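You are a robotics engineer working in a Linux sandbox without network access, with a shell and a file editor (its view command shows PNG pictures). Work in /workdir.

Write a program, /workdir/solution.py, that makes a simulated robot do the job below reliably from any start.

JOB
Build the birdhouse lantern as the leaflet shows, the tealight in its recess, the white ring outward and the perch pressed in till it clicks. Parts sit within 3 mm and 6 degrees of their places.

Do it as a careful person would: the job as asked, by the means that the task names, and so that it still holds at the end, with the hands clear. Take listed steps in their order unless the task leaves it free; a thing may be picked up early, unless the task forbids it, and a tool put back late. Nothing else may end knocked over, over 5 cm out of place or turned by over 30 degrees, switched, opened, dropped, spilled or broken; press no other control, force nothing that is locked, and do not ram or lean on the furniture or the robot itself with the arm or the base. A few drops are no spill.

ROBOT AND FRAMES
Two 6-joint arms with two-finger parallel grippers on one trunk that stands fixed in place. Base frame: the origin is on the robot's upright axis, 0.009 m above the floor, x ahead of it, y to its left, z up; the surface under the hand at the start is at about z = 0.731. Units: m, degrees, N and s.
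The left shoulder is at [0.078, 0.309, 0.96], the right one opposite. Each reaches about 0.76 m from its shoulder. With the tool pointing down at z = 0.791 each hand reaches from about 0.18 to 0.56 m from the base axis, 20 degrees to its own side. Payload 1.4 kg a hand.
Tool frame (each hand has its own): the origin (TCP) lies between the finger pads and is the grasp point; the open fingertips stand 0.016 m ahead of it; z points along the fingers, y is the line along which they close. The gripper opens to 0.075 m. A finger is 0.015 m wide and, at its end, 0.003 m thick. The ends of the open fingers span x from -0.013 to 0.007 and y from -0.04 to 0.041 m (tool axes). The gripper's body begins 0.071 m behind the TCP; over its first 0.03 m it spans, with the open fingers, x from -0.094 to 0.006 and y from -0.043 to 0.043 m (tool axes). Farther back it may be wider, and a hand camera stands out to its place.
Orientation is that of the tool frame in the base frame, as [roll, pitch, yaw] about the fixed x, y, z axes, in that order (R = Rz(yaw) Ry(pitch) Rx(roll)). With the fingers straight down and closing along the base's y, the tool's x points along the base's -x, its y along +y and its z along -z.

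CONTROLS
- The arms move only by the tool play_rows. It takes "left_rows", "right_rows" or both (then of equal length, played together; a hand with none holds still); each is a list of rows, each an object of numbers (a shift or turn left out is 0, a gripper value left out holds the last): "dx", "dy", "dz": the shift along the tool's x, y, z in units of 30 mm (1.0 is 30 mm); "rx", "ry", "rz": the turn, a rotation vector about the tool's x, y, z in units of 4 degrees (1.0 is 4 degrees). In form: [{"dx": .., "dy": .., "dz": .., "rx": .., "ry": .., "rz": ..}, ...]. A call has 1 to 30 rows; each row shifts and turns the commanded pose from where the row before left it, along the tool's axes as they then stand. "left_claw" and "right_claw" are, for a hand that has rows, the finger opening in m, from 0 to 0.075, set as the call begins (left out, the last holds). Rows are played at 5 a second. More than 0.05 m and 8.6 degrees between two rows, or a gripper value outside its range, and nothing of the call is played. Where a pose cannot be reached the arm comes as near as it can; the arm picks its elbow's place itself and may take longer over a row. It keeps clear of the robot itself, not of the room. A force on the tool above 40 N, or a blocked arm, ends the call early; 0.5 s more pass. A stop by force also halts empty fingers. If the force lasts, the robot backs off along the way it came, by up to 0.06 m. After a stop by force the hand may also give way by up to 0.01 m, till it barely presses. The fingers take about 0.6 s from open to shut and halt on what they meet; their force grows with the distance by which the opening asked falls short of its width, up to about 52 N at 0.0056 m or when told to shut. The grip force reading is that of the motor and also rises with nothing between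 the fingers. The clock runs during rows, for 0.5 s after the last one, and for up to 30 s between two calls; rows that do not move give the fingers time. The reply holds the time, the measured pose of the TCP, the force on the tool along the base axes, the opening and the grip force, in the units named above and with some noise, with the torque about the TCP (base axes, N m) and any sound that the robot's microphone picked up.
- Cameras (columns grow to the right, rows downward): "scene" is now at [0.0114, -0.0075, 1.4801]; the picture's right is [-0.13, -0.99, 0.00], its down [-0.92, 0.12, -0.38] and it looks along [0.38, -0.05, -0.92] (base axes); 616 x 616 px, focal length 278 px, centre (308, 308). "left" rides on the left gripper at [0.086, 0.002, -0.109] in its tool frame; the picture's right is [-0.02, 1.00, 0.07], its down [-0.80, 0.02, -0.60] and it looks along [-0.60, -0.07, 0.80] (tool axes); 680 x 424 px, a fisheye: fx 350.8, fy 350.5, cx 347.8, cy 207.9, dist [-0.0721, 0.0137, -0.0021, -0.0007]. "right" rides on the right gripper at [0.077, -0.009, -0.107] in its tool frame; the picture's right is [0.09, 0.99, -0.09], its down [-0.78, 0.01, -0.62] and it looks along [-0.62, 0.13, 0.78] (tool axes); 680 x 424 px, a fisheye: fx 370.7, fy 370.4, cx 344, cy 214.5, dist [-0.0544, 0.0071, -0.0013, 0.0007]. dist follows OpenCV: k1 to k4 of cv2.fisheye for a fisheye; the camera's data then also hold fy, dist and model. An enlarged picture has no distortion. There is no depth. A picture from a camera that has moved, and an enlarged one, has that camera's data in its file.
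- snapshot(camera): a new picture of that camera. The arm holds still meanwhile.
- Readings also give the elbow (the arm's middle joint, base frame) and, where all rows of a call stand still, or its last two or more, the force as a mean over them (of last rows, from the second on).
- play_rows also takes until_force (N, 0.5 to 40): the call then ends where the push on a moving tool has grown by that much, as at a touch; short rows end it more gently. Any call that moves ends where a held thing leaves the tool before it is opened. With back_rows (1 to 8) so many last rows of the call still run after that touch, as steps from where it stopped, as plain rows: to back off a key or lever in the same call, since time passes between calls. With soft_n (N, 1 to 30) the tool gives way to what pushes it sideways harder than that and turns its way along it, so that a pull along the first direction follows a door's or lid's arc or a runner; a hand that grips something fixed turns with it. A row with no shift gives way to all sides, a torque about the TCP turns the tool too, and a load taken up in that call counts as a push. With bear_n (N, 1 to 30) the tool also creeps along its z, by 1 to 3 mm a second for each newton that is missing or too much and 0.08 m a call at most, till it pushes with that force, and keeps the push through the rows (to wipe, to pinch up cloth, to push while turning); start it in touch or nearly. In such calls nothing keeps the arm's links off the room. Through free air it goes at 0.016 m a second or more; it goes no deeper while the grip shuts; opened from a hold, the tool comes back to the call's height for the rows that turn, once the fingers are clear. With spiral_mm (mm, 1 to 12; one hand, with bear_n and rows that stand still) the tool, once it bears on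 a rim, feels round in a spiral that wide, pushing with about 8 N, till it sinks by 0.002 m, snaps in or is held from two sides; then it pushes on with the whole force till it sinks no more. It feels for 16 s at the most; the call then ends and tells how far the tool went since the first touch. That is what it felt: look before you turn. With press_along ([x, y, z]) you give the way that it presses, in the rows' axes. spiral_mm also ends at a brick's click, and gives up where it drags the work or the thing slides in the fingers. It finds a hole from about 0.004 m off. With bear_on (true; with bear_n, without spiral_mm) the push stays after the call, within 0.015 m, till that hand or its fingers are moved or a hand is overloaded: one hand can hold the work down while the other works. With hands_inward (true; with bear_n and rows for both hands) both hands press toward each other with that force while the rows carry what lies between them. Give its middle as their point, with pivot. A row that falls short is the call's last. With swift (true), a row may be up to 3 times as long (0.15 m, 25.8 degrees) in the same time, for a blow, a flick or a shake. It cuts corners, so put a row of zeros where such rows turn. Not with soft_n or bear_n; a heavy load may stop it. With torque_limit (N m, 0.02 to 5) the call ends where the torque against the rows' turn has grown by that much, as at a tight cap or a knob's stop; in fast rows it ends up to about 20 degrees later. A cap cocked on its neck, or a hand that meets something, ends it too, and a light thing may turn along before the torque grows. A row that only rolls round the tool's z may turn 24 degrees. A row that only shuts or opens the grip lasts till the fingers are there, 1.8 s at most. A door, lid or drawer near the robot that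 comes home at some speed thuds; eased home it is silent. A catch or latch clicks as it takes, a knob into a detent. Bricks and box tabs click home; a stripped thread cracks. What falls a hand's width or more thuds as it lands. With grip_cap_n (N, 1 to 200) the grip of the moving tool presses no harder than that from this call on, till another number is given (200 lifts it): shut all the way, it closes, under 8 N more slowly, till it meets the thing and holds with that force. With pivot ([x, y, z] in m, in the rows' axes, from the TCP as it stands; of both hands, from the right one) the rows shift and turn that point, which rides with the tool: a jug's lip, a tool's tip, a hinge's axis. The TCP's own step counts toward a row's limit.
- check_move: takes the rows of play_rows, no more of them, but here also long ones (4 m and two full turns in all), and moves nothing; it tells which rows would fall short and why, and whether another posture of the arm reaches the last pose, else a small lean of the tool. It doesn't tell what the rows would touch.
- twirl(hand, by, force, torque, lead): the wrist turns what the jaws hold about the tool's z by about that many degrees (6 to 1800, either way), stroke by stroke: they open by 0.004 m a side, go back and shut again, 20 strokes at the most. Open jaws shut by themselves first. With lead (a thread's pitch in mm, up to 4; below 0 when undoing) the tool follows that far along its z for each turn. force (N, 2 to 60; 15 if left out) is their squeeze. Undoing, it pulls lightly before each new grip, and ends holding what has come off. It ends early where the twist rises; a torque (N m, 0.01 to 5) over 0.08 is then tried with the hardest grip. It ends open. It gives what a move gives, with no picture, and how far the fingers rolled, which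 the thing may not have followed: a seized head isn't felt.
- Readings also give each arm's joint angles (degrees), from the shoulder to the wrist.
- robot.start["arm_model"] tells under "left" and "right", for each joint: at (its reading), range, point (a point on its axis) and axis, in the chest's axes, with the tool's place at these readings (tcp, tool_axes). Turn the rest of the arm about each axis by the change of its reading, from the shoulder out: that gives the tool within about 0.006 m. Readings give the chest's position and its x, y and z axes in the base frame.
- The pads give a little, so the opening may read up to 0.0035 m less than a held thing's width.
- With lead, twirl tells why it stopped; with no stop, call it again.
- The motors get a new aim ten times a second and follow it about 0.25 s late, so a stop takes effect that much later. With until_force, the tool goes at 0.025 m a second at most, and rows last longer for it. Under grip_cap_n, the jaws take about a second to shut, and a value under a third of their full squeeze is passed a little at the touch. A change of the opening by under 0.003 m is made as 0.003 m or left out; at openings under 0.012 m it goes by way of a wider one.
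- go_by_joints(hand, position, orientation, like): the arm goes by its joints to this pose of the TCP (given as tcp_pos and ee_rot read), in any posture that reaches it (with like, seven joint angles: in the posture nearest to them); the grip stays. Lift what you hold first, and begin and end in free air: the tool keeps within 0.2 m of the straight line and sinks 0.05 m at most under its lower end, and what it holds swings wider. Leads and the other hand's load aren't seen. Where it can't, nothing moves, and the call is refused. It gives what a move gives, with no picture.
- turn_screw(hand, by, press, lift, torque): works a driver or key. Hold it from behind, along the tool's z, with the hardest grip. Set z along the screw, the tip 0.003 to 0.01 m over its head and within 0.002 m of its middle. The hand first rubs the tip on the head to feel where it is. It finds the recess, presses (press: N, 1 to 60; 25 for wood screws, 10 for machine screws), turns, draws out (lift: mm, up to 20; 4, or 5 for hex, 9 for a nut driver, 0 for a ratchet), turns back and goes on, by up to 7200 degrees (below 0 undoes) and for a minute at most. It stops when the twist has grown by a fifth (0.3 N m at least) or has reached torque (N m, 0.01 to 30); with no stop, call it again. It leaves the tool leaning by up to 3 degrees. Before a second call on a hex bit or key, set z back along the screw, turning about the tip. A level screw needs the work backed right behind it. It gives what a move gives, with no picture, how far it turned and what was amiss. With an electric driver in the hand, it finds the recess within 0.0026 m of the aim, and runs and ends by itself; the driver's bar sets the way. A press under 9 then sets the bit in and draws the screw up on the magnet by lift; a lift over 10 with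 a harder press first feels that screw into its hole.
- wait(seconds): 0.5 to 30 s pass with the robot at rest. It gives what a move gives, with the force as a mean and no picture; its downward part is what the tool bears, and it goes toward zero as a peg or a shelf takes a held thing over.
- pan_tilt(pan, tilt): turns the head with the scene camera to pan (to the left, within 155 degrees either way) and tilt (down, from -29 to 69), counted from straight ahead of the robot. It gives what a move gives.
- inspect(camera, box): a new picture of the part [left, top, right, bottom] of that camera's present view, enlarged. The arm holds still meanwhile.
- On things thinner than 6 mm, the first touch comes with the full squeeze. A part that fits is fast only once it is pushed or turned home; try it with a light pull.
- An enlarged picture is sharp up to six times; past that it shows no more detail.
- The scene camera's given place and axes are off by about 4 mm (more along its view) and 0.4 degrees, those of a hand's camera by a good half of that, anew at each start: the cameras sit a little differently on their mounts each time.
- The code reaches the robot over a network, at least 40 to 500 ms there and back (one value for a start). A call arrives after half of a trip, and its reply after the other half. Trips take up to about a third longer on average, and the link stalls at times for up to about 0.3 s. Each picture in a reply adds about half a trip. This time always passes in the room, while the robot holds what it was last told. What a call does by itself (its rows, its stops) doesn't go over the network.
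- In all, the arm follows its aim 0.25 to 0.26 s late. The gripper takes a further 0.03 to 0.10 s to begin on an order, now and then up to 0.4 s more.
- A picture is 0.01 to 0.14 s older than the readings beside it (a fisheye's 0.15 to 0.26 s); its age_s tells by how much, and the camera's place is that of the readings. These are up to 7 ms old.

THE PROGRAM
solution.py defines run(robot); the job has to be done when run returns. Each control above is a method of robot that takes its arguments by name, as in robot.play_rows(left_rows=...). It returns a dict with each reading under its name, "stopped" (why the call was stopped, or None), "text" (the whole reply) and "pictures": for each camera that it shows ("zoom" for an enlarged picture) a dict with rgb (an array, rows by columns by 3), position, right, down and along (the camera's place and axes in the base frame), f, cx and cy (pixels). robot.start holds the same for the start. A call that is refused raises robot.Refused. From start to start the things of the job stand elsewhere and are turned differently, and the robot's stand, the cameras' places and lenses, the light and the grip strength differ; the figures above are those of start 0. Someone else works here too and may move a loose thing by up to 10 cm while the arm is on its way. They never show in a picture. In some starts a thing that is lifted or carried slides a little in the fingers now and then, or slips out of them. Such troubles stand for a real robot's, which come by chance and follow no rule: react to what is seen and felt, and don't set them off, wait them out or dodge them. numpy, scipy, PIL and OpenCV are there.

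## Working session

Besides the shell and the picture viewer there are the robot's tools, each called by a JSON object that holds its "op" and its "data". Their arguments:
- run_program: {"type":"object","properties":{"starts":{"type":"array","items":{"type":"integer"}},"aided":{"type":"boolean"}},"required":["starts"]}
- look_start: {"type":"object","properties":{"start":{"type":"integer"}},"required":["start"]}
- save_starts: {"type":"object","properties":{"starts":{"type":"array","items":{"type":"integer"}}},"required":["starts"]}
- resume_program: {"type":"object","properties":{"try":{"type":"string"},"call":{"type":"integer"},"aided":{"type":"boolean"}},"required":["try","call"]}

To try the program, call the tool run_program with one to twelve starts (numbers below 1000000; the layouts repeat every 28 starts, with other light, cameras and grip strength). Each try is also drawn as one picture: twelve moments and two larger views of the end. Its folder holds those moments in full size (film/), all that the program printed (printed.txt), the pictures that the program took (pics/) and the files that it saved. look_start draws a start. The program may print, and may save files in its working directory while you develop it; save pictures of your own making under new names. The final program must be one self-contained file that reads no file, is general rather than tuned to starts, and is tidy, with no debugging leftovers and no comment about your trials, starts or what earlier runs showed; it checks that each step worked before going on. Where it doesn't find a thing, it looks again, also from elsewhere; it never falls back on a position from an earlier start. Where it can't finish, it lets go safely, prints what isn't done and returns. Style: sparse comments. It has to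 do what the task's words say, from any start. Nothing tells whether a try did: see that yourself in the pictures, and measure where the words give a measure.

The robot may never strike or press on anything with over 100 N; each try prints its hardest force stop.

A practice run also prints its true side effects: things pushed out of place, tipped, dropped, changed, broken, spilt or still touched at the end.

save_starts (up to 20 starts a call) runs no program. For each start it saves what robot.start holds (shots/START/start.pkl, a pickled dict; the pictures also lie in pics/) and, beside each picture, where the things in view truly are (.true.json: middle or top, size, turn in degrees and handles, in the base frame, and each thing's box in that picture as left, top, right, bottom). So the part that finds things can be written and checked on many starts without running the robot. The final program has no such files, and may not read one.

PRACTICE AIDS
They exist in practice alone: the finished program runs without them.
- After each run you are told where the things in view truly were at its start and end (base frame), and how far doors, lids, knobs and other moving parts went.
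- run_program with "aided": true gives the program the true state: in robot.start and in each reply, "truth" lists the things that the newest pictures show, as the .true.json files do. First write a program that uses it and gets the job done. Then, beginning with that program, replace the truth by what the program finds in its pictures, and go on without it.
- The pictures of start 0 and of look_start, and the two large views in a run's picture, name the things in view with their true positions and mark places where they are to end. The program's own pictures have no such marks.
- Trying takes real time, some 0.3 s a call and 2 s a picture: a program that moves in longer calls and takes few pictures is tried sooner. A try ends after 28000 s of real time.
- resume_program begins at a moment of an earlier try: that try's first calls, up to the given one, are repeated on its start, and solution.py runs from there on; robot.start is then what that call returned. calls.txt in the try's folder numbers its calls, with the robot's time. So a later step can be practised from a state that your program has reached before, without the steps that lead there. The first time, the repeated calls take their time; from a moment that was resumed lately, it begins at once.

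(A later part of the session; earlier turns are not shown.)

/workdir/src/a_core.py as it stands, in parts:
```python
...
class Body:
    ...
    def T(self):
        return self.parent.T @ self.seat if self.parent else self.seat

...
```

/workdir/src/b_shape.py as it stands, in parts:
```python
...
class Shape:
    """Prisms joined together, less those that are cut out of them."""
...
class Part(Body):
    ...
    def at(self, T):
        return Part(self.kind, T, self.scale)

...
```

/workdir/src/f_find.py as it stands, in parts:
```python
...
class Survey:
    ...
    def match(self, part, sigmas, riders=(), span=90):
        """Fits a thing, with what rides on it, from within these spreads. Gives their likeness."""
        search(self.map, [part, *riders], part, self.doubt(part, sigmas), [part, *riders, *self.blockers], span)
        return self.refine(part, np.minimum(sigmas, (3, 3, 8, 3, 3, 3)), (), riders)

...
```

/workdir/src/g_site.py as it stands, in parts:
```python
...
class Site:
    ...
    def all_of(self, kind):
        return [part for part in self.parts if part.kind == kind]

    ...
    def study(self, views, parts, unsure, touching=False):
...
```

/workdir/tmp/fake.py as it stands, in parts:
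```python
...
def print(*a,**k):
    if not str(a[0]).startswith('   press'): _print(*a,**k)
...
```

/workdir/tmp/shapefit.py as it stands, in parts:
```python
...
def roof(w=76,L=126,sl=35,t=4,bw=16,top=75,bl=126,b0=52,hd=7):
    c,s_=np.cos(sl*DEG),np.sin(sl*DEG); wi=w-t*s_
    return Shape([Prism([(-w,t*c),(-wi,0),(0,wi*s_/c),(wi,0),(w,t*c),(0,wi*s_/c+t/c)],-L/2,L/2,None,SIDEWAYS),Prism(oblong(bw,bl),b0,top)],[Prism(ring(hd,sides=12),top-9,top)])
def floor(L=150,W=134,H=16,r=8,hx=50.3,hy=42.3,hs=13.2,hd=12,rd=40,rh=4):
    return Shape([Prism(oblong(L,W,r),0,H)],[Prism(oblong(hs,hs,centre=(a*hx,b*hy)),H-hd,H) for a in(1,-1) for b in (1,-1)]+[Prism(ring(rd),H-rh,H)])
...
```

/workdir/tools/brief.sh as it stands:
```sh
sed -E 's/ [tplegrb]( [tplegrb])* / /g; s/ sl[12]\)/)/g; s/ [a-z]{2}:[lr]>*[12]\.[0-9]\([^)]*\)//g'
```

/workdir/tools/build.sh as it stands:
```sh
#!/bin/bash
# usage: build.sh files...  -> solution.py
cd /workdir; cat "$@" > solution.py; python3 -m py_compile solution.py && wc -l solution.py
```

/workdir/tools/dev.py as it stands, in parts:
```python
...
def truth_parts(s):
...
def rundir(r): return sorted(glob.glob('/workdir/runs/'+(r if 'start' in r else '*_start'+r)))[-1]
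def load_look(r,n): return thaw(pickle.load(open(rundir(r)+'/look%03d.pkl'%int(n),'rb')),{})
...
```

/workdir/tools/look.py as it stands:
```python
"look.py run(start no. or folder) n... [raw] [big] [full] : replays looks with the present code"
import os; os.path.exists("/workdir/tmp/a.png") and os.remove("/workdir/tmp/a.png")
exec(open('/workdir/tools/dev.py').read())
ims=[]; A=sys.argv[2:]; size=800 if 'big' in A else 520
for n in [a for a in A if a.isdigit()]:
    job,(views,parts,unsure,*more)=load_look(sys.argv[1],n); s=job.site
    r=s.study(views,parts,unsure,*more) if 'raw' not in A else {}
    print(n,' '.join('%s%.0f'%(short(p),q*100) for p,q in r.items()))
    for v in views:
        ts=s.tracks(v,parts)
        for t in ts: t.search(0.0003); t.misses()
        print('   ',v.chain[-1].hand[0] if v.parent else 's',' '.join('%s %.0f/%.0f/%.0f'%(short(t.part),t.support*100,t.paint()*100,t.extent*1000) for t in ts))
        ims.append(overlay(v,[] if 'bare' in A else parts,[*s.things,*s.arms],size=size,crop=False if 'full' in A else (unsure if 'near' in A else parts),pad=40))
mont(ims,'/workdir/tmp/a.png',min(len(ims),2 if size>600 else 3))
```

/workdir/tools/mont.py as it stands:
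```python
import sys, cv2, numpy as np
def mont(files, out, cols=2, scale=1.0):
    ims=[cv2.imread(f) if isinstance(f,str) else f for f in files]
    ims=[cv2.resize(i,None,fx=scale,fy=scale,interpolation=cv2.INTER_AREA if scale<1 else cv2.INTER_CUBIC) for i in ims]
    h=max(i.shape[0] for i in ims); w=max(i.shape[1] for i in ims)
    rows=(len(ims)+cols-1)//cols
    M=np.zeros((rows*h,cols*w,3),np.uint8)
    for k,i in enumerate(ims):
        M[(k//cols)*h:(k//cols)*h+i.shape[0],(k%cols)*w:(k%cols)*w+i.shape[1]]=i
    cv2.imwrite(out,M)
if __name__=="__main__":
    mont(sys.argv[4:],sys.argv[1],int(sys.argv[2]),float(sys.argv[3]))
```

```bash
cd /workdir && for i in $(seq 56); do pgrep -f fake.py >/dev/null || break; sleep 10; done; cat tmp/o1 tmp/o2 | bash tools/brief.sh
```

```text
0 po:l>>7.6(40,40) en:r3.1(0,0 sk5/0) DRAG(per 0 -30 dip64 tilt25 head70 at [ 6. 16. -6.]) pe:r_4.3(0,0) bi:r>6.3(40,60) 114s
1 pe:l_4.6(0,0) pe:r3.1(40,40) 55s
2 SHOVE(wall by low r1.7: -40 0 -21) pe:r_7.8(0,0) pe:l4.4(40,40) 129s
3 SHOVE(floo by low l0.0: 0 40 -22) en:l5.1(40,40 sk10/6) pe:r_6.7(-10,-10) pe:l4.3(40,40) 188s
4 bi:r>6.2(30,-50) 43s
5 en:l>>8.6(60,30 sk0/6) ga:r4.1(60,60 sk-10/6) pe:r_6.7(20,20) pe:l3.1(0,0) 59s
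6 SHOVE(post by pos l2.0: -35 20 9) po:l>>7.7(50,40) lo:r>5.3(-40,40 sl10) pe:r_4.5(0,0) bi:l>6.3(30,80) 93s
7 en:r>>7.8(50,60) pe:l_9.0(20,20) pe:r5.3(10,10) 51s
8 po:l6.4(50,50 sk-5/0) pe:l3.9(40,40) 43s
9 lo:l3.6(-30,-30 sl10) pe:r3.4(40,40) bi:l5.1(10,10) 33s
10 SHOVE(wall by low r4.2: -20 0 -10) SHOVE(floo by low l0.0: -28 28 -22) ga:r3.0(70,70 sk0/6 sl10) pe:r_5.7(20,20) pe:l3.8(40,40) bi:r>>9.1(20,40) 258s
11 DRAG(tea -75 -129 dip36 tilt-35 head6 at [11. 12.  8.]) te:r3.8(40,40 sl3) po:l>>9.6(50,50) SHOVE(floo by low r0.0: -80 0 -22) pe:l_8.2(-20,-20) pe:l3.4(40,40) 245s
12 SHOVE(floo by low l0.0: 0 -40 22) ga:l4.6(70,70 sk0/6 sl10) pe:r3.3(40,40) 180s
13 SHOVE(wall by low l0.7: -40 0 -10) pe:l_6.6(20,20) 134s
14 en:r>4.6(50,60) pe:r3.2(-10,-10) 41s
15 SHOVE(wall by ent r5.4: -78 45 -10) ga:l>10.8(50,40 sk-10/6) SHOVE(wall by ent r4.1: 0 -20 -10) en:r3.4(60,60) pe:l4.1(40,40) 255s
16 en:r4.7(50,50 sk-5/6) pe:r_6.2(0,0) pe:l4.4(40,40) 44s
17 DRAG(tea -7 28 dip48 tilt28 head-34 at [  5. -17.   7.]) te:l4.2(40,40 sl3) pe:r_4.2(0,0) 85s
18 SHOVE(wall by gab r8.9: -78 45 -45) lo:l>7.4(50,40 sl20) SHOVE(wall by gab r3.2: 0 0 -21) ga:r3.5(60,60 sk5/0) pe:r4.4(40,40) tightl-3 232s
19 en:r4.3(0,0 sk5/6) pe:r3.0(40,40) 48s
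20 po:r7.9(50,50 sk-15/0) po:l>>9.1(40,60) lo:r5.2(40,40 sl30) en:r4.9(20,20 sk5/6) ga:r3.1(50,50 sk5/6) pe:r_4.7(20,20) bi:l3.3(50,50) 50s
21 SHOVE(post by pos l5.9: -35 20 0) po:l4.5(60,60) po:l>>10.3(60,50) lo:r>5.4(-40,40 sl10) pe:r_5.1(-10,-10) pe:l3.0(40,40) bi:l>5.6(-20,80) 59s
22 DRAG(tea -120 0 dip36 tilt-51 head6 at [10. 15.  6.]) SHOVE(wall by low r1.2: -40 0 -21) en:r>6.4(40,70 sk0/6) DRAG(per -103 -60 dip60 tilt21 head46 at [28. 15. -3.]) pe:r_4.8(20,20) 192s
23 pe:l3.6(40,40) bi:r>8.0(-10,30) 51s
24 SHOVE(post by pos l2.1: -20 35 -9) po:l>>7.7(50,40) po:l>>8.7(40,40) ga:r3.9(60,60) pe:r_5.0(20,20) pe:r3.1(40,40) ro:l_3.1(10,10) bi:r>7.6(20,90) 79s
25 po:l>>7.9(30,50) lo:r>5.3(-30,50 sl10) en:r>>7.6(20,40) bi:l>6.9(-20,60) 49s
26 DRAG(tea -120 0 dip28 tilt-59 head-10 at [13. 12.  6.]) SHOVE(floo by low l0.0: 0 -80 -22) pe:r3.5(0,0) tightl-6 tightl-2 285s
27 pe:l7.3(-10,-10 sk10/0) tightr-2 bi:l8.8(30,30 sk-10/0) 70s
```

```bash
cd /workdir && tools/build.sh src/*.py exp/hook.py && cat tools/sum.sh
```

```text
2867 solution.py
#!/bin/bash
# sum.sh <start|folder>... : only plans, setbacks, stops
for s in "$@"; do d=$(ls -d /workdir/runs/*_start$s /workdir/runs/$s 2>/dev/null | tail -1); echo "== $(basename $d)"
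python3 - $d/log.txt <<'PY'
import sys,re
out=[];L=0;reach=0
for l in open(sys.argv[1]):
    l=l.rstrip()
    if m:=re.match(r' L(\d+)',l): L=int(m[1])
    elif m:=re.match(r'PLAN c(\d+) t\d+ cpu\d+ (...).*? ([\d.]+) (l|r)\w+ (\[\[.*\]\]) pitch (\S+) (\S+) skew (\S+) slide (\S+)',l):
        out.append('|L%d %s%s %s%s%s'%(L+1,m[2],m[3],m[4],'>'*m[5].count('], ['),(' sk'+m[8] if m[8]!='0/0' else '')+'_'*('RELAY' in l)))
    elif 'out of reach :' in l:
        j=re.search(r'joint (\d)',l); t='J'+(j[1] if j else '?')
        if out[-1]!=t: out.append(t)
    elif l.startswith('  !'):
        l=re.sub(r'stops so far: \d+, the hardest at \d+ N','',l); t=re.sub(r'stopped in row \d+ \(\w+ hand\): the force on the tool changed by.*got','',l).strip()
        if len(t)>7: out.append(t[:90])
    elif l.startswith(('   miss','   press','  grip','  view','front')): pass
    else: out.append(('@L%d '%L if l.startswith(('Setback','TROUBLE')) else '')+l.strip()[:110])
print(' '.join(out))
PY
done
```

{"op": "run_program", "data": {"starts": [267,270,258,273,276,295,298]}}

```text
start 267: the program ran to its end; ended at 1160 s after 847 calls; force stops 0; side effects: none; picture: runs/065_start267/film.png
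truly, at the start (base frame, m): birdhouse floor middle [0.501, -0.071, 0.752], turned -117.0 degrees; corner post middle [0.49, -0.222, 0.797], turned 46.0 degrees; corner post middle [0.534, -0.276, 0.797], turned -141.0 degrees; corner post middle [0.441, -0.263, 0.797], turned 39.0 degrees; corner post middle [0.485, -0.317, 0.797], turned 129.0 degrees; entrance wall middle [0.678, 0.018, 0.815], turned -121.0 degrees; low wall middle [0.681, 0.154, 0.792], turned 59.0 degrees; low wall middle [0.622, 0.051, 0.792], turned 59.0 degrees; gable wall middle [0.739, 0.119, 0.815], turned -121.0 degrees; roof middle [0.553, 0.17, 0.784], turned 60.0 degrees; wooden bird middle [0.324, -0.065, 0.77], turned -152.0 degrees; battery tealight middle [0.579, -0.169, 0.763], turned -142.0 degrees; perch middle [0.377, -0.203, 0.751], turned -118.0 degrees; post rack middle [0.447, -0.303, 0.752], turned -141.0 degrees; napkin holder middle [0.156, -0.411, 0.758], turned -129.0 degrees; wall rack middle [0.681, 0.085, 0.754], turned -121.0 degrees
truly, at the end (base frame, m): birdhouse floor middle [0.505, -0.074, 0.752], turned -117.0 degrees; corner post middle [0.489, -0.006, 0.797], turned 63.0 degrees; corner post middle [0.522, -0.141, 0.797], turned -116.0 degrees; corner post middle [0.569, -0.047, 0.797], turned -27.0 degrees; corner post middle [0.441, -0.101, 0.797], turned 151.0 degrees; entrance wall middle [0.465, -0.053, 0.826], turned -117.0 degrees; low wall middle [0.481, -0.121, 0.803], turned -27.0 degrees; low wall middle [0.529, -0.027, 0.803], turned -27.0 degrees; gable wall middle [0.546, -0.094, 0.826], turned 63.0 degrees; roof middle [0.508, -0.075, 0.875], turned 63.0 degrees; wooden bird middle [0.51, -0.07, 0.929], turned -117.0 degrees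; battery tealight middle [0.505, -0.074, 0.775], turned -73.0 degrees; perch middle [0.448, -0.044, 0.803], turned -117.0 degrees; napkin holder middle [0.156, -0.411, 0.758], turned -129.0 degrees; bead handle middle [0.27, -0.578, 0.763], turned -25.0 degrees; bead handle middle [0.369, -0.513, 0.763], turned -27.0 degrees

start 270: the program ran to its end; ended at 1614 s after 883 calls; force stops 0; side effects: none; picture: runs/065_start270/film.png
truly, at the start (base frame, m): birdhouse floor middle [0.523, -0.062, 0.741], turned 152.0 degrees; corner post middle [0.419, -0.338, 0.785], turned 57.0 degrees; corner post middle [0.367, -0.294, 0.785], turned 148.0 degrees; corner post middle [0.459, -0.291, 0.785], turned 137.0 degrees; corner post middle [0.407, -0.247, 0.785], turned -32.0 degrees; entrance wall middle [0.698, 0.16, 0.802], turned 64.0 degrees; low wall middle [0.707, 0.027, 0.779], turned -116.0 degrees; low wall middle [0.758, 0.131, 0.779], turned -116.0 degrees; gable wall middle [0.647, 0.056, 0.802], turned 64.0 degrees; roof middle [0.548, 0.181, 0.772], turned 52.0 degrees; wooden bird middle [0.35, 0.027, 0.758], turned -25.0 degrees; battery tealight middle [0.308, -0.167, 0.752], turned -88.0 degrees; perch middle [0.386, -0.068, 0.74], turned -100.0 degrees; post rack middle [0.447, -0.253, 0.741], turned 49.0 degrees; bead handle middle [0.344, -0.444, 0.751], turned -30.0 degrees; napkin holder middle [0.131, -0.411, 0.747], turned -128.0 degrees
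truly, at the end (base frame, m): birdhouse floor middle [0.594, -0.115, 0.741], turned 150.0 degrees; corner post middle [0.571, -0.051, 0.785], turned 58.0 degrees; corner post middle [0.528, -0.127, 0.785], turned 152.0 degrees; corner post middle [0.617, -0.178, 0.785], turned -121.0 degrees; entrance wall middle [0.573, -0.152, 0.813], turned -30.0 degrees; low wall middle [0.549, -0.089, 0.791], turned -120.0 degrees; gable wall middle [0.616, -0.077, 0.813], turned -30.0 degrees; roof middle [0.596, -0.114, 0.861], turned 150.0 degrees; wooden bird middle [0.592, -0.111, 0.913], turned -30.0 degrees; perch middle [0.564, -0.169, 0.79], turned -30.0 degrees; napkin holder middle [0.131, -0.411, 0.747], turned -128.0 degrees; bead handle middle [0.308, -0.549, 0.751], turned -46.0 degrees; bead handle middle [0.344, -0.444, 0.751], turned -30.0 degrees; leaflet middle [0.328, -0.818, 0.861], turned -127.0 degrees

start 258: the program ran to its end; ended at 305 s after 124 calls; force stops 0; side effects: bh post2 is still touched; picture: runs/065_start258/film.png
truly, at the start (base frame, m): birdhouse floor middle [0.472, -0.078, 0.754], turned 40.0 degrees; corner post middle [0.675, 0.106, 0.795], turned 56.0 degrees; corner post middle [0.728, 0.069, 0.795], turned -41.0 degrees; corner post middle [0.642, 0.057, 0.795], turned -26.0 degrees; corner post middle [0.695, 0.021, 0.795], turned 146.0 degrees; entrance wall middle [0.453, -0.283, 0.811], turned -124.0 degrees; low wall middle [0.401, -0.249, 0.79], turned 56.0 degrees; low wall middle [0.341, -0.34, 0.79], turned 56.0 degrees; gable wall middle [0.393, -0.374, 0.811], turned -124.0 degrees; roof middle [0.527, 0.122, 0.783], turned -108.0 degrees; wooden bird middle [0.372, 0.029,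 0.769], turned -3.0 degrees; battery tealight middle [0.342, -0.129, 0.764], turned 137.0 degrees; perch middle [0.298, -0.08, 0.753], turned -129.0 degrees; wall rack middle [0.399, -0.313, 0.755], turned -124.0 degrees; leaflet middle [0.601, -0.375, 0.886], turned -129.0 degrees; napkin holder middle [0.059, -0.422, 0.76], turned -133.0 degrees
truly, at the end (base frame, m): birdhouse floor middle [0.471, -0.078, 0.754], turned 40.0 degrees; corner post middle [0.663, 0.034, 0.771], turned -22.0 degrees; corner post middle [0.796, 0.037, 0.756], turned 73.0 degrees; corner post middle [0.644, 0.054, 0.821], turned -36.0 degrees; corner post middle [0.694, 0.02, 0.795], turned 145.0 degrees; entrance wall middle [0.453, -0.283, 0.811], turned -124.0 degrees; low wall middle [0.401, -0.249, 0.79], turned 56.0 degrees; low wall middle [0.341, -0.34, 0.79], turned 56.0 degrees; gable wall middle [0.393, -0.374, 0.811], turned -124.0 degrees; roof middle [0.771, 0.022, 0.79], turned -93.0 degrees; wooden bird middle [0.372, 0.029, 0.769], turned -3.0 degrees; battery tealight middle [0.471, -0.078, 0.775], turned -41.0 degrees; perch middle [0.298, -0.08, 0.753], turned -129.0 degrees; post rack middle [0.657, 0.023, 0.754], turned -125.0 degrees; warp roller middle [0.676, 0.261, 0.762], turned -45.0 degrees; warp roller middle [0.609, 0.323, 0.762], turned -39.0 degrees

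start 273: the program ran to its end; ended at 1014 s after 712 calls; force stops 0; side effects: none; picture: runs/065_start273/film.png
truly, at the start (base frame, m): birdhouse floor middle [0.519, -0.077, 0.741], turned -134.0 degrees; corner post middle [0.716, 0.142, 0.781], turned 146.0 degrees; corner post middle [0.77, 0.108, 0.781], turned -33.0 degrees; corner post middle [0.685, 0.094, 0.781], turned 57.0 degrees; corner post middle [0.738, 0.059, 0.781], turned 141.0 degrees; entrance wall middle [0.42, -0.344, 0.797], turned -124.0 degrees; low wall middle [0.429, -0.221, 0.776], turned 56.0 degrees; low wall middle [0.369, -0.31, 0.776], turned 56.0 degrees; gable wall middle [0.48, -0.255, 0.797], turned -124.0 degrees; roof middle [0.498, 0.142, 0.769], turned 151.0 degrees; wooden bird middle [0.39, -0.011, 0.757], turned 56.0 degrees; battery tealight middle [0.35, -0.08, 0.751], turned -62.0 degrees; perch middle [0.308, -0.233, 0.74], turned -83.0 degrees; wall rack middle [0.426, -0.283, 0.742], turned -124.0 degrees; napkin holder middle [0.162, -0.456, 0.747], turned -123.0 degrees; bead handle middle [0.403, -0.55, 0.751], turned -39.0 degrees
truly, at the end (base frame, m): birdhouse floor middle [0.523, -0.08, 0.741], turned -134.0 degrees; corner post middle [0.46, -0.086, 0.782], turned 134.0 degrees; corner post middle [0.527, -0.017, 0.782], turned 47.0 degrees; corner post middle [0.518, -0.142, 0.781], turned -133.0 degrees; entrance wall middle [0.493, -0.051, 0.808], turned -134.0 degrees; low wall middle [0.49, -0.115, 0.787], turned -44.0 degrees; low wall middle [0.557, -0.046, 0.787], turned 136.0 degrees; gable wall middle [0.552, -0.108, 0.808], turned -134.0 degrees; roof middle [0.524, -0.08, 0.852], turned 46.0 degrees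; wooden bird middle [0.527, -0.077, 0.901], turned -135.0 degrees; battery tealight middle [0.523, -0.081, 0.762], turned -15.0 degrees; perch middle [0.481, -0.039, 0.787], turned -134.0 degrees; napkin holder middle [0.162, -0.456, 0.747], turned -123.0 degrees; bead handle middle [0.304, -0.664, 0.751], turned -43.0 degrees; bead handle middle [0.403, -0.55, 0.751], turned -39.0 degrees

start 276: the program ran to its end; ended at 1172 s after 762 calls; force stops 0; side effects: none; picture: runs/065_start276/film.png
truly, at the start (base frame, m): birdhouse floor middle [0.455, -0.071, 0.756], turned -46.0 degrees; corner post middle [0.619, 0.136, 0.797], turned 83.0 degrees; corner post middle [0.682, 0.128, 0.797], turned 173.0 degrees; corner post middle [0.611, 0.078, 0.797], turned -179.0 degrees; corner post middle [0.675, 0.071, 0.797], turned 166.0 degrees; entrance wall middle [0.445, -0.378, 0.813], turned -112.0 degrees; low wall middle [0.43, -0.254, 0.792], turned 68.0 degrees; low wall middle [0.389, -0.355, 0.792], turned 68.0 degrees; gable wall middle [0.486, -0.277, 0.813], turned -112.0 degrees; roof middle [0.476, 0.136, 0.785], turned -117.0 degrees; wooden bird middle [0.32, -0.061, 0.772], turned -152.0 degrees; battery tealight middle [0.601, -0.135, 0.766], turned 148.0 degrees; perch middle [0.368, -0.181, 0.755], turned -94.0 degrees; wall rack middle [0.439, -0.317, 0.757], turned -112.0 degrees; warp roller middle [0.581, 0.384, 0.764], turned -23.0 degrees; bead cup middle [0.637, 0.516, 0.758], turned -64.0 degrees
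truly, at the end (base frame, m): birdhouse floor middle [0.522, -0.121, 0.756], turned -42.0 degrees; corner post middle [0.513, -0.058, 0.797], turned 46.0 degrees; corner post middle [0.459, -0.119, 0.797], turned 141.0 degrees; corner post middle [0.531, -0.183, 0.797], turned -134.0 degrees; entrance wall middle [0.496, -0.151, 0.824], turned -42.0 degrees; low wall middle [0.486, -0.088, 0.802], turned 49.0 degrees; low wall middle [0.559, -0.153, 0.802], turned 48.0 degrees; gable wall middle [0.55, -0.09, 0.824], turned 138.0 degrees; roof middle [0.524, -0.12, 0.869], turned -42.0 degrees; wooden bird middle [0.521, -0.117, 0.917], turned -42.0 degrees; battery tealight middle [0.521, -0.12, 0.777], turned 112.0 degrees; perch middle [0.484, -0.164, 0.802], turned -42.0 degrees; napkin holder middle [0.15, -0.483, 0.762], turned -126.0 degrees; bead handle middle [0.272, -0.673, 0.766], turned -32.0 degrees; bead handle middle [0.381, -0.526, 0.766], turned -80.0 degrees

start 295: the program ran to its end; ended at 1210 s after 913 calls; force stops 0; side effects: none; picture: runs/065_start295/film.png
truly, at the start (base frame, m): birdhouse floor middle [0.501, -0.071, 0.752], turned -117.0 degrees; corner post middle [0.49, -0.222, 0.797], turned 46.0 degrees; corner post middle [0.534, -0.276, 0.797], turned -141.0 degrees; corner post middle [0.441, -0.263, 0.797], turned 39.0 degrees; corner post middle [0.485, -0.317, 0.797], turned 129.0 degrees; entrance wall middle [0.678, 0.018, 0.815], turned -121.0 degrees; low wall middle [0.681, 0.154, 0.792], turned 59.0 degrees; low wall middle [0.622, 0.051, 0.792], turned 59.0 degrees; gable wall middle [0.739, 0.119, 0.815], turned -121.0 degrees; roof middle [0.553, 0.17, 0.784], turned 60.0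 degrees; wooden bird middle [0.324, -0.065, 0.77], turned -152.0 degrees; battery tealight middle [0.579, -0.169, 0.763], turned -142.0 degrees; perch middle [0.377, -0.203, 0.751], turned -118.0 degrees; post rack middle [0.447, -0.303, 0.752], turned -141.0 degrees; napkin holder middle [0.156, -0.411, 0.758], turned -129.0 degrees; wall rack middle [0.681, 0.085, 0.754], turned -121.0 degrees
truly, at the end (base frame, m): birdhouse floor middle [0.504, -0.073, 0.752], turned -116.0 degrees; corner post middle [0.488, -0.006, 0.797], turned 65.0 degrees; corner post middle [0.521, -0.141, 0.797], turned -114.0 degrees; corner post middle [0.568, -0.046, 0.797], turned -27.0 degrees; corner post middle [0.441, -0.101, 0.797], turned 151.0 degrees; entrance wall middle [0.464, -0.054, 0.826], turned -116.0 degrees; low wall middle [0.528, -0.026, 0.803], turned -26.0 degrees; low wall middle [0.481, -0.121, 0.803], turned -26.0 degrees; gable wall middle [0.545, -0.093, 0.826], turned 64.0 degrees; roof middle [0.506, -0.075, 0.875], turned 64.0 degrees; wooden bird middle [0.508, -0.07, 0.929], turned -116.0 degrees; battery tealight middle [0.504, -0.074, 0.775], turned -86.0 degrees; perch middle [0.447, -0.045, 0.803], turned -116.0 degrees; napkin holder middle [0.156, -0.411, 0.758], turned -129.0 degrees; bead handle middle [0.27, -0.578, 0.763], turned -25.0 degrees; bead handle middle [0.369, -0.513, 0.763], turned -27.0 degrees

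start 298: the program ran to its end; ended at 1132 s after 752 calls; force stops 0; side effects: none; picture: runs/065_start298/film.png
truly, at the start (base frame, m): birdhouse floor middle [0.523, -0.062, 0.741], turned 152.0 degrees; corner post middle [0.419, -0.338, 0.785], turned 57.0 degrees; corner post middle [0.367, -0.294, 0.785], turned 148.0 degrees; corner post middle [0.459, -0.291, 0.785], turned 137.0 degrees; corner post middle [0.407, -0.247, 0.785], turned -32.0 degrees; entrance wall middle [0.698, 0.16, 0.802], turned 64.0 degrees; low wall middle [0.707, 0.027, 0.779], turned -116.0 degrees; low wall middle [0.758, 0.131, 0.779], turned -116.0 degrees; gable wall middle [0.647, 0.056, 0.802], turned 64.0 degrees; roof middle [0.548, 0.181, 0.772], turned 52.0 degrees; wooden bird middle [0.35, 0.027, 0.758], turned -25.0 degrees; battery tealight middle [0.308, -0.167, 0.752], turned -88.0 degrees; perch middle [0.386, -0.068, 0.74], turned -100.0 degrees; post rack middle [0.447, -0.253, 0.741], turned 49.0 degrees; bead handle middle [0.344, -0.444, 0.751], turned -30.0 degrees; napkin holder middle [0.131, -0.411, 0.747], turned -128.0 degrees
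truly, at the end (base frame, m): birdhouse floor middle [0.529, -0.059, 0.741], turned 154.0 degrees; corner post middle [0.501, 0.002, 0.785], turned 64.0 degrees; corner post middle [0.463, -0.076, 0.785], turned 157.0 degrees; corner post middle [0.557, -0.121, 0.785], turned -117.0 degrees; corner post middle [0.594, -0.043, 0.785], turned -23.0 degrees; entrance wall middle [0.51, -0.098, 0.813], turned -26.0 degrees; low wall middle [0.482, -0.037, 0.791], turned -115.0 degrees; low wall middle [0.576, -0.082, 0.791], turned 65.0 degrees; gable wall middle [0.547, -0.02, 0.813], turned -26.0 degrees; roof middle [0.528, -0.059, 0.861], turned 155.0 degrees; wooden bird middle [0.524, -0.056, 0.913], turned -25.0 degrees; battery tealight middle [0.528, -0.059, 0.763], turned -148.0 degrees; perch middle [0.501, -0.115, 0.791], turned -26.0 degrees; napkin holder middle [0.131, -0.411, 0.747], turned -128.0 degrees; bead handle middle [0.308, -0.549, 0.751], turned -46.0 degrees; bead handle middle [0.344, -0.444, 0.751], turned -30.0 degrees
```

```bash
cd /workdir; bash tools/sum.sh 258 267 270 273 276 295 298; grep -h "posR.*roo" runs/065_*/log.txt | cut -c1-120
```

```text
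== 065_start258
|L1 tea0.1 r |L10 roo1.7 l !c79 stopped in row 3 (left hand): the arm was blocked; the commanded pose is now the meas @L13 Setback: the left hand met something @L13 Setback: the left arm met something on its way !c82 left hand out of reach, : row 2 (row 2: joint 4 at its end (1 is at the shoulder); sh @L13 Setback: the left arm met something on its way HUNT c91 post / 28 90 None [738.  56. 784.] lean 84 askew 13s |L14 pos3.3 l !c94 left hand out of reach, : row 1 (row 1: the arm can't take that pose from this postur @L14 Setback: the post is not where it was HUNT c105 post / 31 35 81 None [786.  59. 753.] lean 93 askew 19s HUNT c105 post / 21 80 None [785.  59. 753.] lean 93 askew 18s HUNT c105 post / 11 60 None [379.  39. 792.] lean 149 askew 30s |L15 pos0.2 l @L17 Setback: no clear way for the left hand @L17 Setback: no clear way for the left hand @L17 Setback: no clear way for the left hand @L17 TROUBLE no clear way for the left hand ASIDE c122 post UNDONE ['post', 'low wall', 'entrance wall', 'gable wall', 'perch', 'roof', 'bird'] END calls 124 scale 0.969 level 0.7416
== 065_start267
|L1 tea0.5 r |L9 pos0.0 r |L17 pos0.0 r |L25 pos0.1 r |L33 pos0.2 r |L41 roo3.6 l SHOVE c229 wall rack ent r 3.6 (-78 45 -45) HUNT c260 entrance wall / 39 56 33 / 76 wall rack [569.  84. 816.] lean 5  45s shoved (-72 43 -45) |L48 low1.1 l |L56 low1.5 l sk0/-1 |L66 gab10.2 l> SHOVE c447 wall rack ent r 0.8 (-35 20 -21) shoved (-37 21 -21) |L83 ent1.1 r |L91 per3.1 l !c571 heard: snap |L101 roo0.3 r ROOF off -1.0 @L112 Setback: the roof did not stay in its place HUNT c639 roof / 10 12 96 None [515. -77. 882.] lean 0 askew 1s |L113 roo2.1 l ROOF off 0.2 |L124 bir1.8 r ROOF off -0.9 @L133 Setback: the bird did not stay in its place HUNT c741 bird / 4 83 None [520. -77. 930.]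 lean 3 askew 1s |L134 bir0.6 r ROOF off -0.9 @L145 Setback: the bird did not stay in its place HUNT c803 bird / 3 80 None [521. -76. 929.] lean 3 askew 1s |L146 bir1.1 r ROOF off -0.9 @L155 Setback: the bird did not stay in its place @L155 TROUBLE the bird did not stay in its place UNDONE ['bird'] END calls 847 scale 1.058 level 0.7437
== 065_start270
|L1 tea0.2 r |L10 pos0.0 r |L18 pos0.1 r |L26 pos0.1 r |L34 pos0.3 r |L42 roo1.1 l SHOVE c233 floor pos l 2.0 (57 -57 0) shoved (60 -55 -1) SHOVE c260 wall rack gab r 5.0 (-90 0 -45) shoved (-81 -0 -44) |L51 low1.7 r |L63 low7.7 l> |L80 ent6.0 l sk0/-12 SHOVE c521 wall rack gab r 0.3 (-40 0 -21) shoved (-42 2 -21) |L90 gab1.0 r |L106 per4.2 r !c698 heard: snap |L117 roo0.7 r ROOF off -0.0 |L127 bir2.0 r @L130 Setback: the bird is not to be seen in the hand |L131 bir1.7 r @L132 Setback: the bird is not to be seen in the hand |L133 bir2.5 r ROOF off -0.6 DRAG c856 wall rack left [30.  0.] 8N dragged [15.3 5.0 0.0 | -0.0 -0.0 1.2] UNDONE [] END calls 883 scale 1.030 level 0.7187
== 065_start273
|L1 tea0.3 r SHOVE c57 post rack pos l 6.4 (-35 20 9) shoved (-22 22 18) |L11 pos0.6 l |L19 pos0.7 l |L27 pos3.7 l |L35 pos9.9 l>> |L50 low0.2 r |L58 low5.4 r> |L71 ent0.1 r |L79 gab0.1 r |L87 per5.5 r_ |L92 per2.5 l !c548 heard: snap |L102 roo0.5 l ROOF off 0.2 |L115 bir5.7 l> ROOF off 1.1 UNDONE [] END calls 712 scale 0.951 level 0.7372
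== 065_start276
|L1 tea0.6 r SHOVE c56 post rack pos l 2.1 (-20 35 -9) shoved (-19 35 -8) |L11 pos0.1 l |L19 pos0.1 l |L27 pos7.8 l>> |L41 pos8.0 l>> |L57 low0.2 r |L65 low0.4 r SHOVE c403 floor low r 0.0 (57 -57 -0) shoved (56 -54 -0) |L75 ent0.6 r |L83 gab0.9 r |L96 per5.1 r_ |L101 per2.4 r !c636 heard: snap |L114 roo2.7 l_ |L119 roo0.2 r ROOF off 1.0 |L128 bir1.3 r ROOF off 0.2 UNDONE [] END calls 762 scale 0.969 level 0.7445
== 065_start295
|L1 tea0.5 r |L9 pos0.0 r |L17 pos0.0 r |L25 pos0.1 r |L33 pos0.2 r |L49 roo2.3 l @L52 Setback: the roof does not sit in the hand as planned |L53 low4.2 r sk0/-7 @L63 Setback: the low wall is not to be seen in the hand |L64 low2.1 r @L70 Setback: the low wall is not to be seen in the hand |L71 low3.6 r |L76 low20.9 l>> @L76 Setback: the low wall is not where it was HUNT c473 low wall / 68 wall rack [722. 128. 788.] lean 5  1s |L77 low27.7 l>> sk5/-10 @L78 Setback: the roof slipped out of the fingers HUNT c492 roof / 14 90 None [585. 204. 781.] lean 0  2s |L79 roo2.4 l SHOVE c518 wall rack ent r 7.3 (-35 20 -10) shoved (-31 19 -10) |L86 low3.9 l sk-5/-11 SHOVE c590 wall rack ent r 2.4 (-35 20 -0) shoved (-33 21 -1) |L96 gab12.4 l> sk-20/0 SHOVE c680 wall rack ent r 1.9 (-35 20 -21) shoved (-32 26 -20) |L109 ent0.9 r |L117 per3.4 l !c797 heard: snap |L127 roo0.3 r ROOF off 0.2 |L137 bir1.9 r ROOF off 0.3 UNDONE [] END calls 913 scale 1.053 level 0.7414
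== 065_start298
|L1 tea0.2 r |L9 pos0.0 r !c65 heard: thud stopped in row 6 (right hand): the held thing left the tool; the commande @L11 Setback: the post slipped out of the fingers HUNT c74 post / 28 101 None [ 298. -255.  744.] lean 90  9s |L12 pos0.1 r |L20 pos0.1 r |L30 pos0.2 r |L42 pos4.1 r> |L53 roo0.9 l SHOVE c319 wall rack gab r 9.5 (-78 45 -45) shoved (-64 35 -47) |L60 low2.6 r |L68 low7.3 l> |L79 ent3.3 l SHOVE c495 wall rack gab l 0.2 (-35 20 -21) shoved (-36 26 -20) SHOVE c519 wall rack gab l 0.9 (-40 0 -21) shoved (-32 9 -21) |L91 gab1.3 l |L99 per4.0 r !c650 heard: snap |L112 roo0.3 r ROOF off 0.8 |L121 bir2.2 r ROOF off 0.3 UNDONE [] END calls 752 scale 1.028 level 0.7359
 L45 c229 sl posR90 roo99 l[2.1 0.8 -5.3 | 0.7 -0.7 0.2] posR[-1.0 0.9 -0.2 | 0.0 0.0 -0.2] roo[-1.0 8.0 1.1 | 0.3 0.1 0
 L101 c582 sr posR89 roo91 r[0.7 1.6 2.8 | -0.1 -0.9 -1.0] posR[-1.3 0.8 -0.6 | 0.0 0.0 -0.1] roo[-0.2 0.1 -0.2 | -0.4 0
 L46 c233 sl posR93 roo93 l[1.4 1.5 -1.7 | -0.0 -0.1 0.3] roo[0.7 0.6 1.1 | -0.0 0.1 0.4]
 L117 c709 sr posR94 roo95 r[0.8 -2.4 1.9 | -0.2 -0.5 -0.1] posR[-1.8 1.3 0.6 | -0.0 0.0 0.3] roo[0.1 -0.2 -0.1 | -0.2 0
 L83 c518 sl posR86 roo97 l[2.4 5.6 -4.2 | 1.8 -0.6 1.1] roo[-3.0 9.3 3.7 | 0.3 0.2 0.5]
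 L127 c808 sr posR88 roo92 r[-0.8 0.3 2.0 | -0.1 -0.5 -1.3] posR[-1.3 1.0 -0.5 | 0.0 -0.0 -0.1] roo[-0.1 1.2 -2.0 | -0.3
 L57 c319 sl posR95 roo93 l[2.9 1.5 -0.9 | 0.1 -0.1 0.2] roo[1.2 -2.0 1.4 | 0.0 -0.2 0.4]
 L112 c661 sr posR94 roo88 r[2.0 0.3 5.7 | 0.5 -1.6 -1.8] roo[0.0 1.7 2.6 | 0.1 0.1 0.0]
```

```bash
cd /workdir && cat > tmp/roofoff.py <<'E'
exec(open('/workdir/tools/dev.py').read())
import re
# true floor, wall middle, roof, bird (mm)
TR={'065_start267':((505,-74),(505.3,-73.8),(508,-75),(510,-70)),'065_start295':((504,-73),(504.5,-73.5),(506,-75),(508,-70)),'065_start270':((594,-115),(594.3,-114.5),(596,-114),(592,-111)),
'065_start273':((523,-80),(522.8,-79.8),(524,-80),(527,-77)),'065_start276':((522,-121),(522.5,-120.5),(524,-120),(521,-117)),'065_start298':((529,-59),(528.8,-59.4),(528,-59),(524,-56)),'064_start242':((565,-103),(565.5,-103.6),(567,-103),(564,-99))}
for r,(f,w,ro,b) in TR.items():
    log=open(rundir(r)+'/log.txt').read().split('\n'); Ls=[(int(m[1]),m[2]) for l in log if (m:=re.match(r' L(\d+) c\d+ (\w+) .*roo\d.*bir',l))]
    k=max(i for i,(n,v) in enumerate(Ls) if v=='s'); out=[]
    for n,v in Ls[k-3:k+3]:
        job,(views,parts,unsure,*more)=load_look(r,n); s=job.site; s.study(views,parts,unsure,*more); (roof,)=s.all_of('roof'); ridge=job.floor.T[:3,1]
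        miss=roof.origin-(job.floor.T@roof.home)[:3,3]; sight=roof.middle-s.head.origin; mid=roof.middle-roof.at(job.floor.T@roof.home).middle
        out.append('%s %.1f z%.1f'%(v,miss@ridge*1000,miss[2]*1000)+(' PROJ %.1f'%((mid-sight*mid[2]/sight[2])@ridge*1000) if v=='s' else ''))
    c=(np.array(f)+2*np.array(w))/3
    print(r[-3:],'true %.1f %.1f'%((ro-c)@ridge[:2],(b-c)@ridge[:2]),'sight %.2f'%(sight@ridge/-sight[2]),'|',' | '.join(out))
E
python tmp/roofoff.py; grep -n -A22 "PLAN.* bird 2.0" runs/065_start270/log.txt | cut -c1-260
```

```text
267 true -3.0 -2.6 sight -0.77 | slr -3.7 z-0.1 | lr -2.2 z0.1 | lr -1.9 z0.2 | s -1.0 z2.8 PROJ -3.3 | lr -1.7 z0.4 | slr -2.7 z-0.1
295 true -2.2 -1.8 sight -0.74 | slr -2.4 z-0.1 | lr -1.1 z0.1 | lr -0.9 z0.2 | s 0.2 z3.4 PROJ -2.5 | lr -1.1 z0.4
235:PLAN c752 t2303 cpu394 bird 2.0 right [[3.0, 0.0, 30.0]] pitch 50 50 skew 0/0 slide 0.001 [0. 0.] 
236- L127 c755 r bir58 r[-2.0 -2.5 -1.3 | -0.5 0.6 -0.1] bir[2.3 2.6 -0.0 | -0.0 0.0 1.5]
237- L128 c757 r bir44 r[1.5 0.7 0.6 | 0.4 -0.3 -0.2]
238-  grip c760 12.9 mm 57.1 N
239- L129 c762 r bir*51 bir*[2.4 -0.5 -4.9 | 0.8 6.1 1.0]
240-  view dropped right
241- L130 c766 slr flo92 gab73 ent27 low85 low82 pos86 pos97 pos92 pos94 roo92 per89 bir*30 bir*[-0.0 0.0 0.0 | -0.0 -0.0 -0.0]
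242-Setback: the bird is not to be seen in the hand
243-PLAN c775 t2387 cpu409 bird 1.7 right [[4.0, 1.0, 28.0]] pitch 22 56 skew 0/0 slide 0.001 [0. 0.] 
244- L131 c780 slr flo93 gab78 ent26 low82 low5 pos84 pos97 pos92 pos91 roo93 per89 bir*58 flo[-2.8 0.5 -0.0 | 0.0 -0.0 0.2] bir*[2.1 0.4 -4.7 | -1.0 -4.1 -0.0]
245-   miss [-2.4, 0.8, 22.3] [0.4, -3.5, 1.5] [-2, -5, -1]
246-  view dropped right
247- L132 c785 slr flo91 gab79 ent26 low79 low7 pos86 pos98 pos91 pos93 roo93 per89 bir*41 bir*[-0.0 0.0 0.0 | -0.0 -0.0 0.0]
248-Setback: the bird is not to be seen in the hand
249-PLAN c795 t2448 cpu412 bird 2.5 right [[11.0, 1.0, 26.0]] pitch 22 52 skew 0/0 slide 0.001 [0. 0.] 
250-  view dropped right
251- L133 c800 slr flo94 gab73 ent27 low78 low28 pos87 pos97 pos92 pos92 roo92 per85 bir*46 flo[-3.0 0.7 -0.0 | 0.0 -0.0 0.3] bir*[-0.8 -0.2 1.1 | 0.2 -0.4 -0.6]
252-   miss [-1.4, 2.8, 23.6] [-1.0, -0.0, 0.8] [-3, -5, -2]
253- L134 c806 slr flo93 gab79 ent26 low81 low5 pos88 pos97 pos91 pos88 roo92 per89 bir*57 bir*[0.8 -0.1 -1.5 | -0.1 0.2 -0.1]
254-   miss [-0.7, -1.4, 5.5] [-0.2, 0.6, -0.1] [-1, 0, -2]
255-  !c813 stopped in row 5 (right hand): the force on the tool changed by as much as was asked; the commanded pose now lies on the row's line, as far along as the tool got
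256- L135 c817 lr flo77 gab81 ent19 low78 low1 pos89 pos98 pos5 pos93 roo94 per73 bir*57 bir*[-0.1 0.6 0.1 | -0.0 0.2 0.3]
257-   miss [2.4, -2.4, 0.9] [-0.3, -0.2, -0.5] [-2, -3, 1]Traceback (most recent call last):
  File "/workdir/tmp/roofoff.py", line 8, in <module>
    k=max(i for i,(n,v) in enumerate(Ls) if v=='s'); out=[]
ValueError: max() iterable argument is empty
```

```bash
cd /workdir && sed -i 's/\.\*roo\\d\.\*bir/.*roo\\d/' tmp/roofoff.py && python tmp/roofoff.py; python - <<'E'
exec(open('/workdir/tools/dev.py').read())
for r in ('065_start270','065_start298','065_start267','065_start295','065_start273','065_start276'):
    o=[]
    for f in sorted(glob.glob(rundir(r)+'/job*.pkl')):
        d=pickle.load(open(f,'rb'))[0]['site']; o.append('%s:%.0f'%(f[-7:-4],d['level']*1000))
    print(r,'true %.0f %.3f'%(truth_parts(int(r[9:]))[2]*1000,truth_parts(int(r[9:]))[1]),*(o if r[-3:]=='270' else [x[4:] for x in o]))
E
python tools/look.py 065_start270 127 128 130 full
```

```text
267 true -3.0 -2.6 sight -0.77 | slr -3.7 z-0.1 | lr -2.2 z0.1 | lr -1.9 z0.2 | s -1.0 z2.8 PROJ -3.3 | lr -1.7 z0.4 | slr -2.7 z-0.1
295 true -2.2 -1.8 sight -0.74 | slr -2.4 z-0.1 | lr -1.1 z0.1 | lr -0.9 z0.2 | s 0.2 z3.4 PROJ -2.5 | lr -1.1 z0.4
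270 true -1.5 -2.1 sight -0.31 | slr -2.4 z-0.3 | lr -2.5 z-0.2 | lr -2.8 z-0.2 | s -0.6 z2.9 PROJ -1.7 | lr -3.0 z0.2 | slr -2.3 z-0.5
273 true -0.9 -0.9 sight -0.64 | slr -2.2 z-0.1 | lr -0.1 z-0.0 | lr 0.2 z0.0 | s 1.1 z3.3 PROJ -1.1 | lr 0.5 z0.4
276 true -1.6 -1.9 sight -0.40 | lr -0.5 z0.0 | lr -0.7 z0.2 | s 1.7 z3.5 PROJ 0.4 | s 0.2 z4.3 PROJ -1.4 | lr -2.9 z0.8 | slr -1.8 z-0.2
298 true 0.1 -0.8 sight -0.28 | slr -0.7 z0.0 | lr -0.8 z0.2 | lr -1.9 z0.3 | s 0.3 z3.8 PROJ -0.8 | lr -2.5 z0.7 | slr -1.0 z-0.1
242 true -1.5 -2.0 sight -0.53 | slr -0.9 z-0.2 | lr -0.4 z-0.1 | lr -0.1 z-0.1 | s 0.3 z3.0 PROJ -1.4 | lr 0.2 z0.3
065_start270 true 733 1.035 017:740 059:736 097:730 134:723 170:723 208:721 233:719 250:719 260:719 280:719 290:719 364:719 478:719 521:719 538:719 548:719 645:719 656:719 704:719 752:719 766:719 775:719 786:719 795:719 847:719 871:719
065_start298 true 733 1.035 740 734 734 734 734 737 737 737 736 736 736 737 736 736 736 736 736 736 736 736 736 736 736
065_start267 true 744 1.060 740 746 750 750 749 747 745 746 746 747 747 746 746 746 746 746 746 745 745 745 744 744 744 744
065_start295 true 744 1.060 740 744 745 744 743 742 741 741 741 741 741 741 741 741 742 742 743 743 743 743 743 743 743 743 743 743 743 742 741 741
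065_start273 true 733 0.958 740 739 738 738 739 739 739 739 738 737 737 737 737 737 737 738 737
065_start276 true 748 0.972 740 746 746 746 746 747 745 745 744 744 744 744 744 744 745 744 744 745 745 744
127 bir59
    r bir 79/60/179
128 bir44
    r bir 79/30/159
130 flo91 gab72 ent26 low83 low82 pos87 pos97 pos91 pos93 roo92 per89 bir*30
    s flo 92/100/506 gab 37/0/39 ent 48/29/55 low 88/98/91 low 19/100/51 pos 51/100/10 pos 97/100/111 pos 92/100/157 pos 19/100/41 roo 99/89/926 per 94/100/165
    l flo 82/94/432 gab 83/83/194 ent 65/0/14 low 74/92/194 low 100/100/22 pos 89/100/241 pos 98/100/220 pos 3/100/15 pos 94/100/284 roo 97/92/837 per 62/100/31 bir* 36/0/130
    r gab 1/0/21 ent 1/0/4 pos 1/100/25 pos 1/100/35 roo 19/75/408 bir* 63/57/147
```

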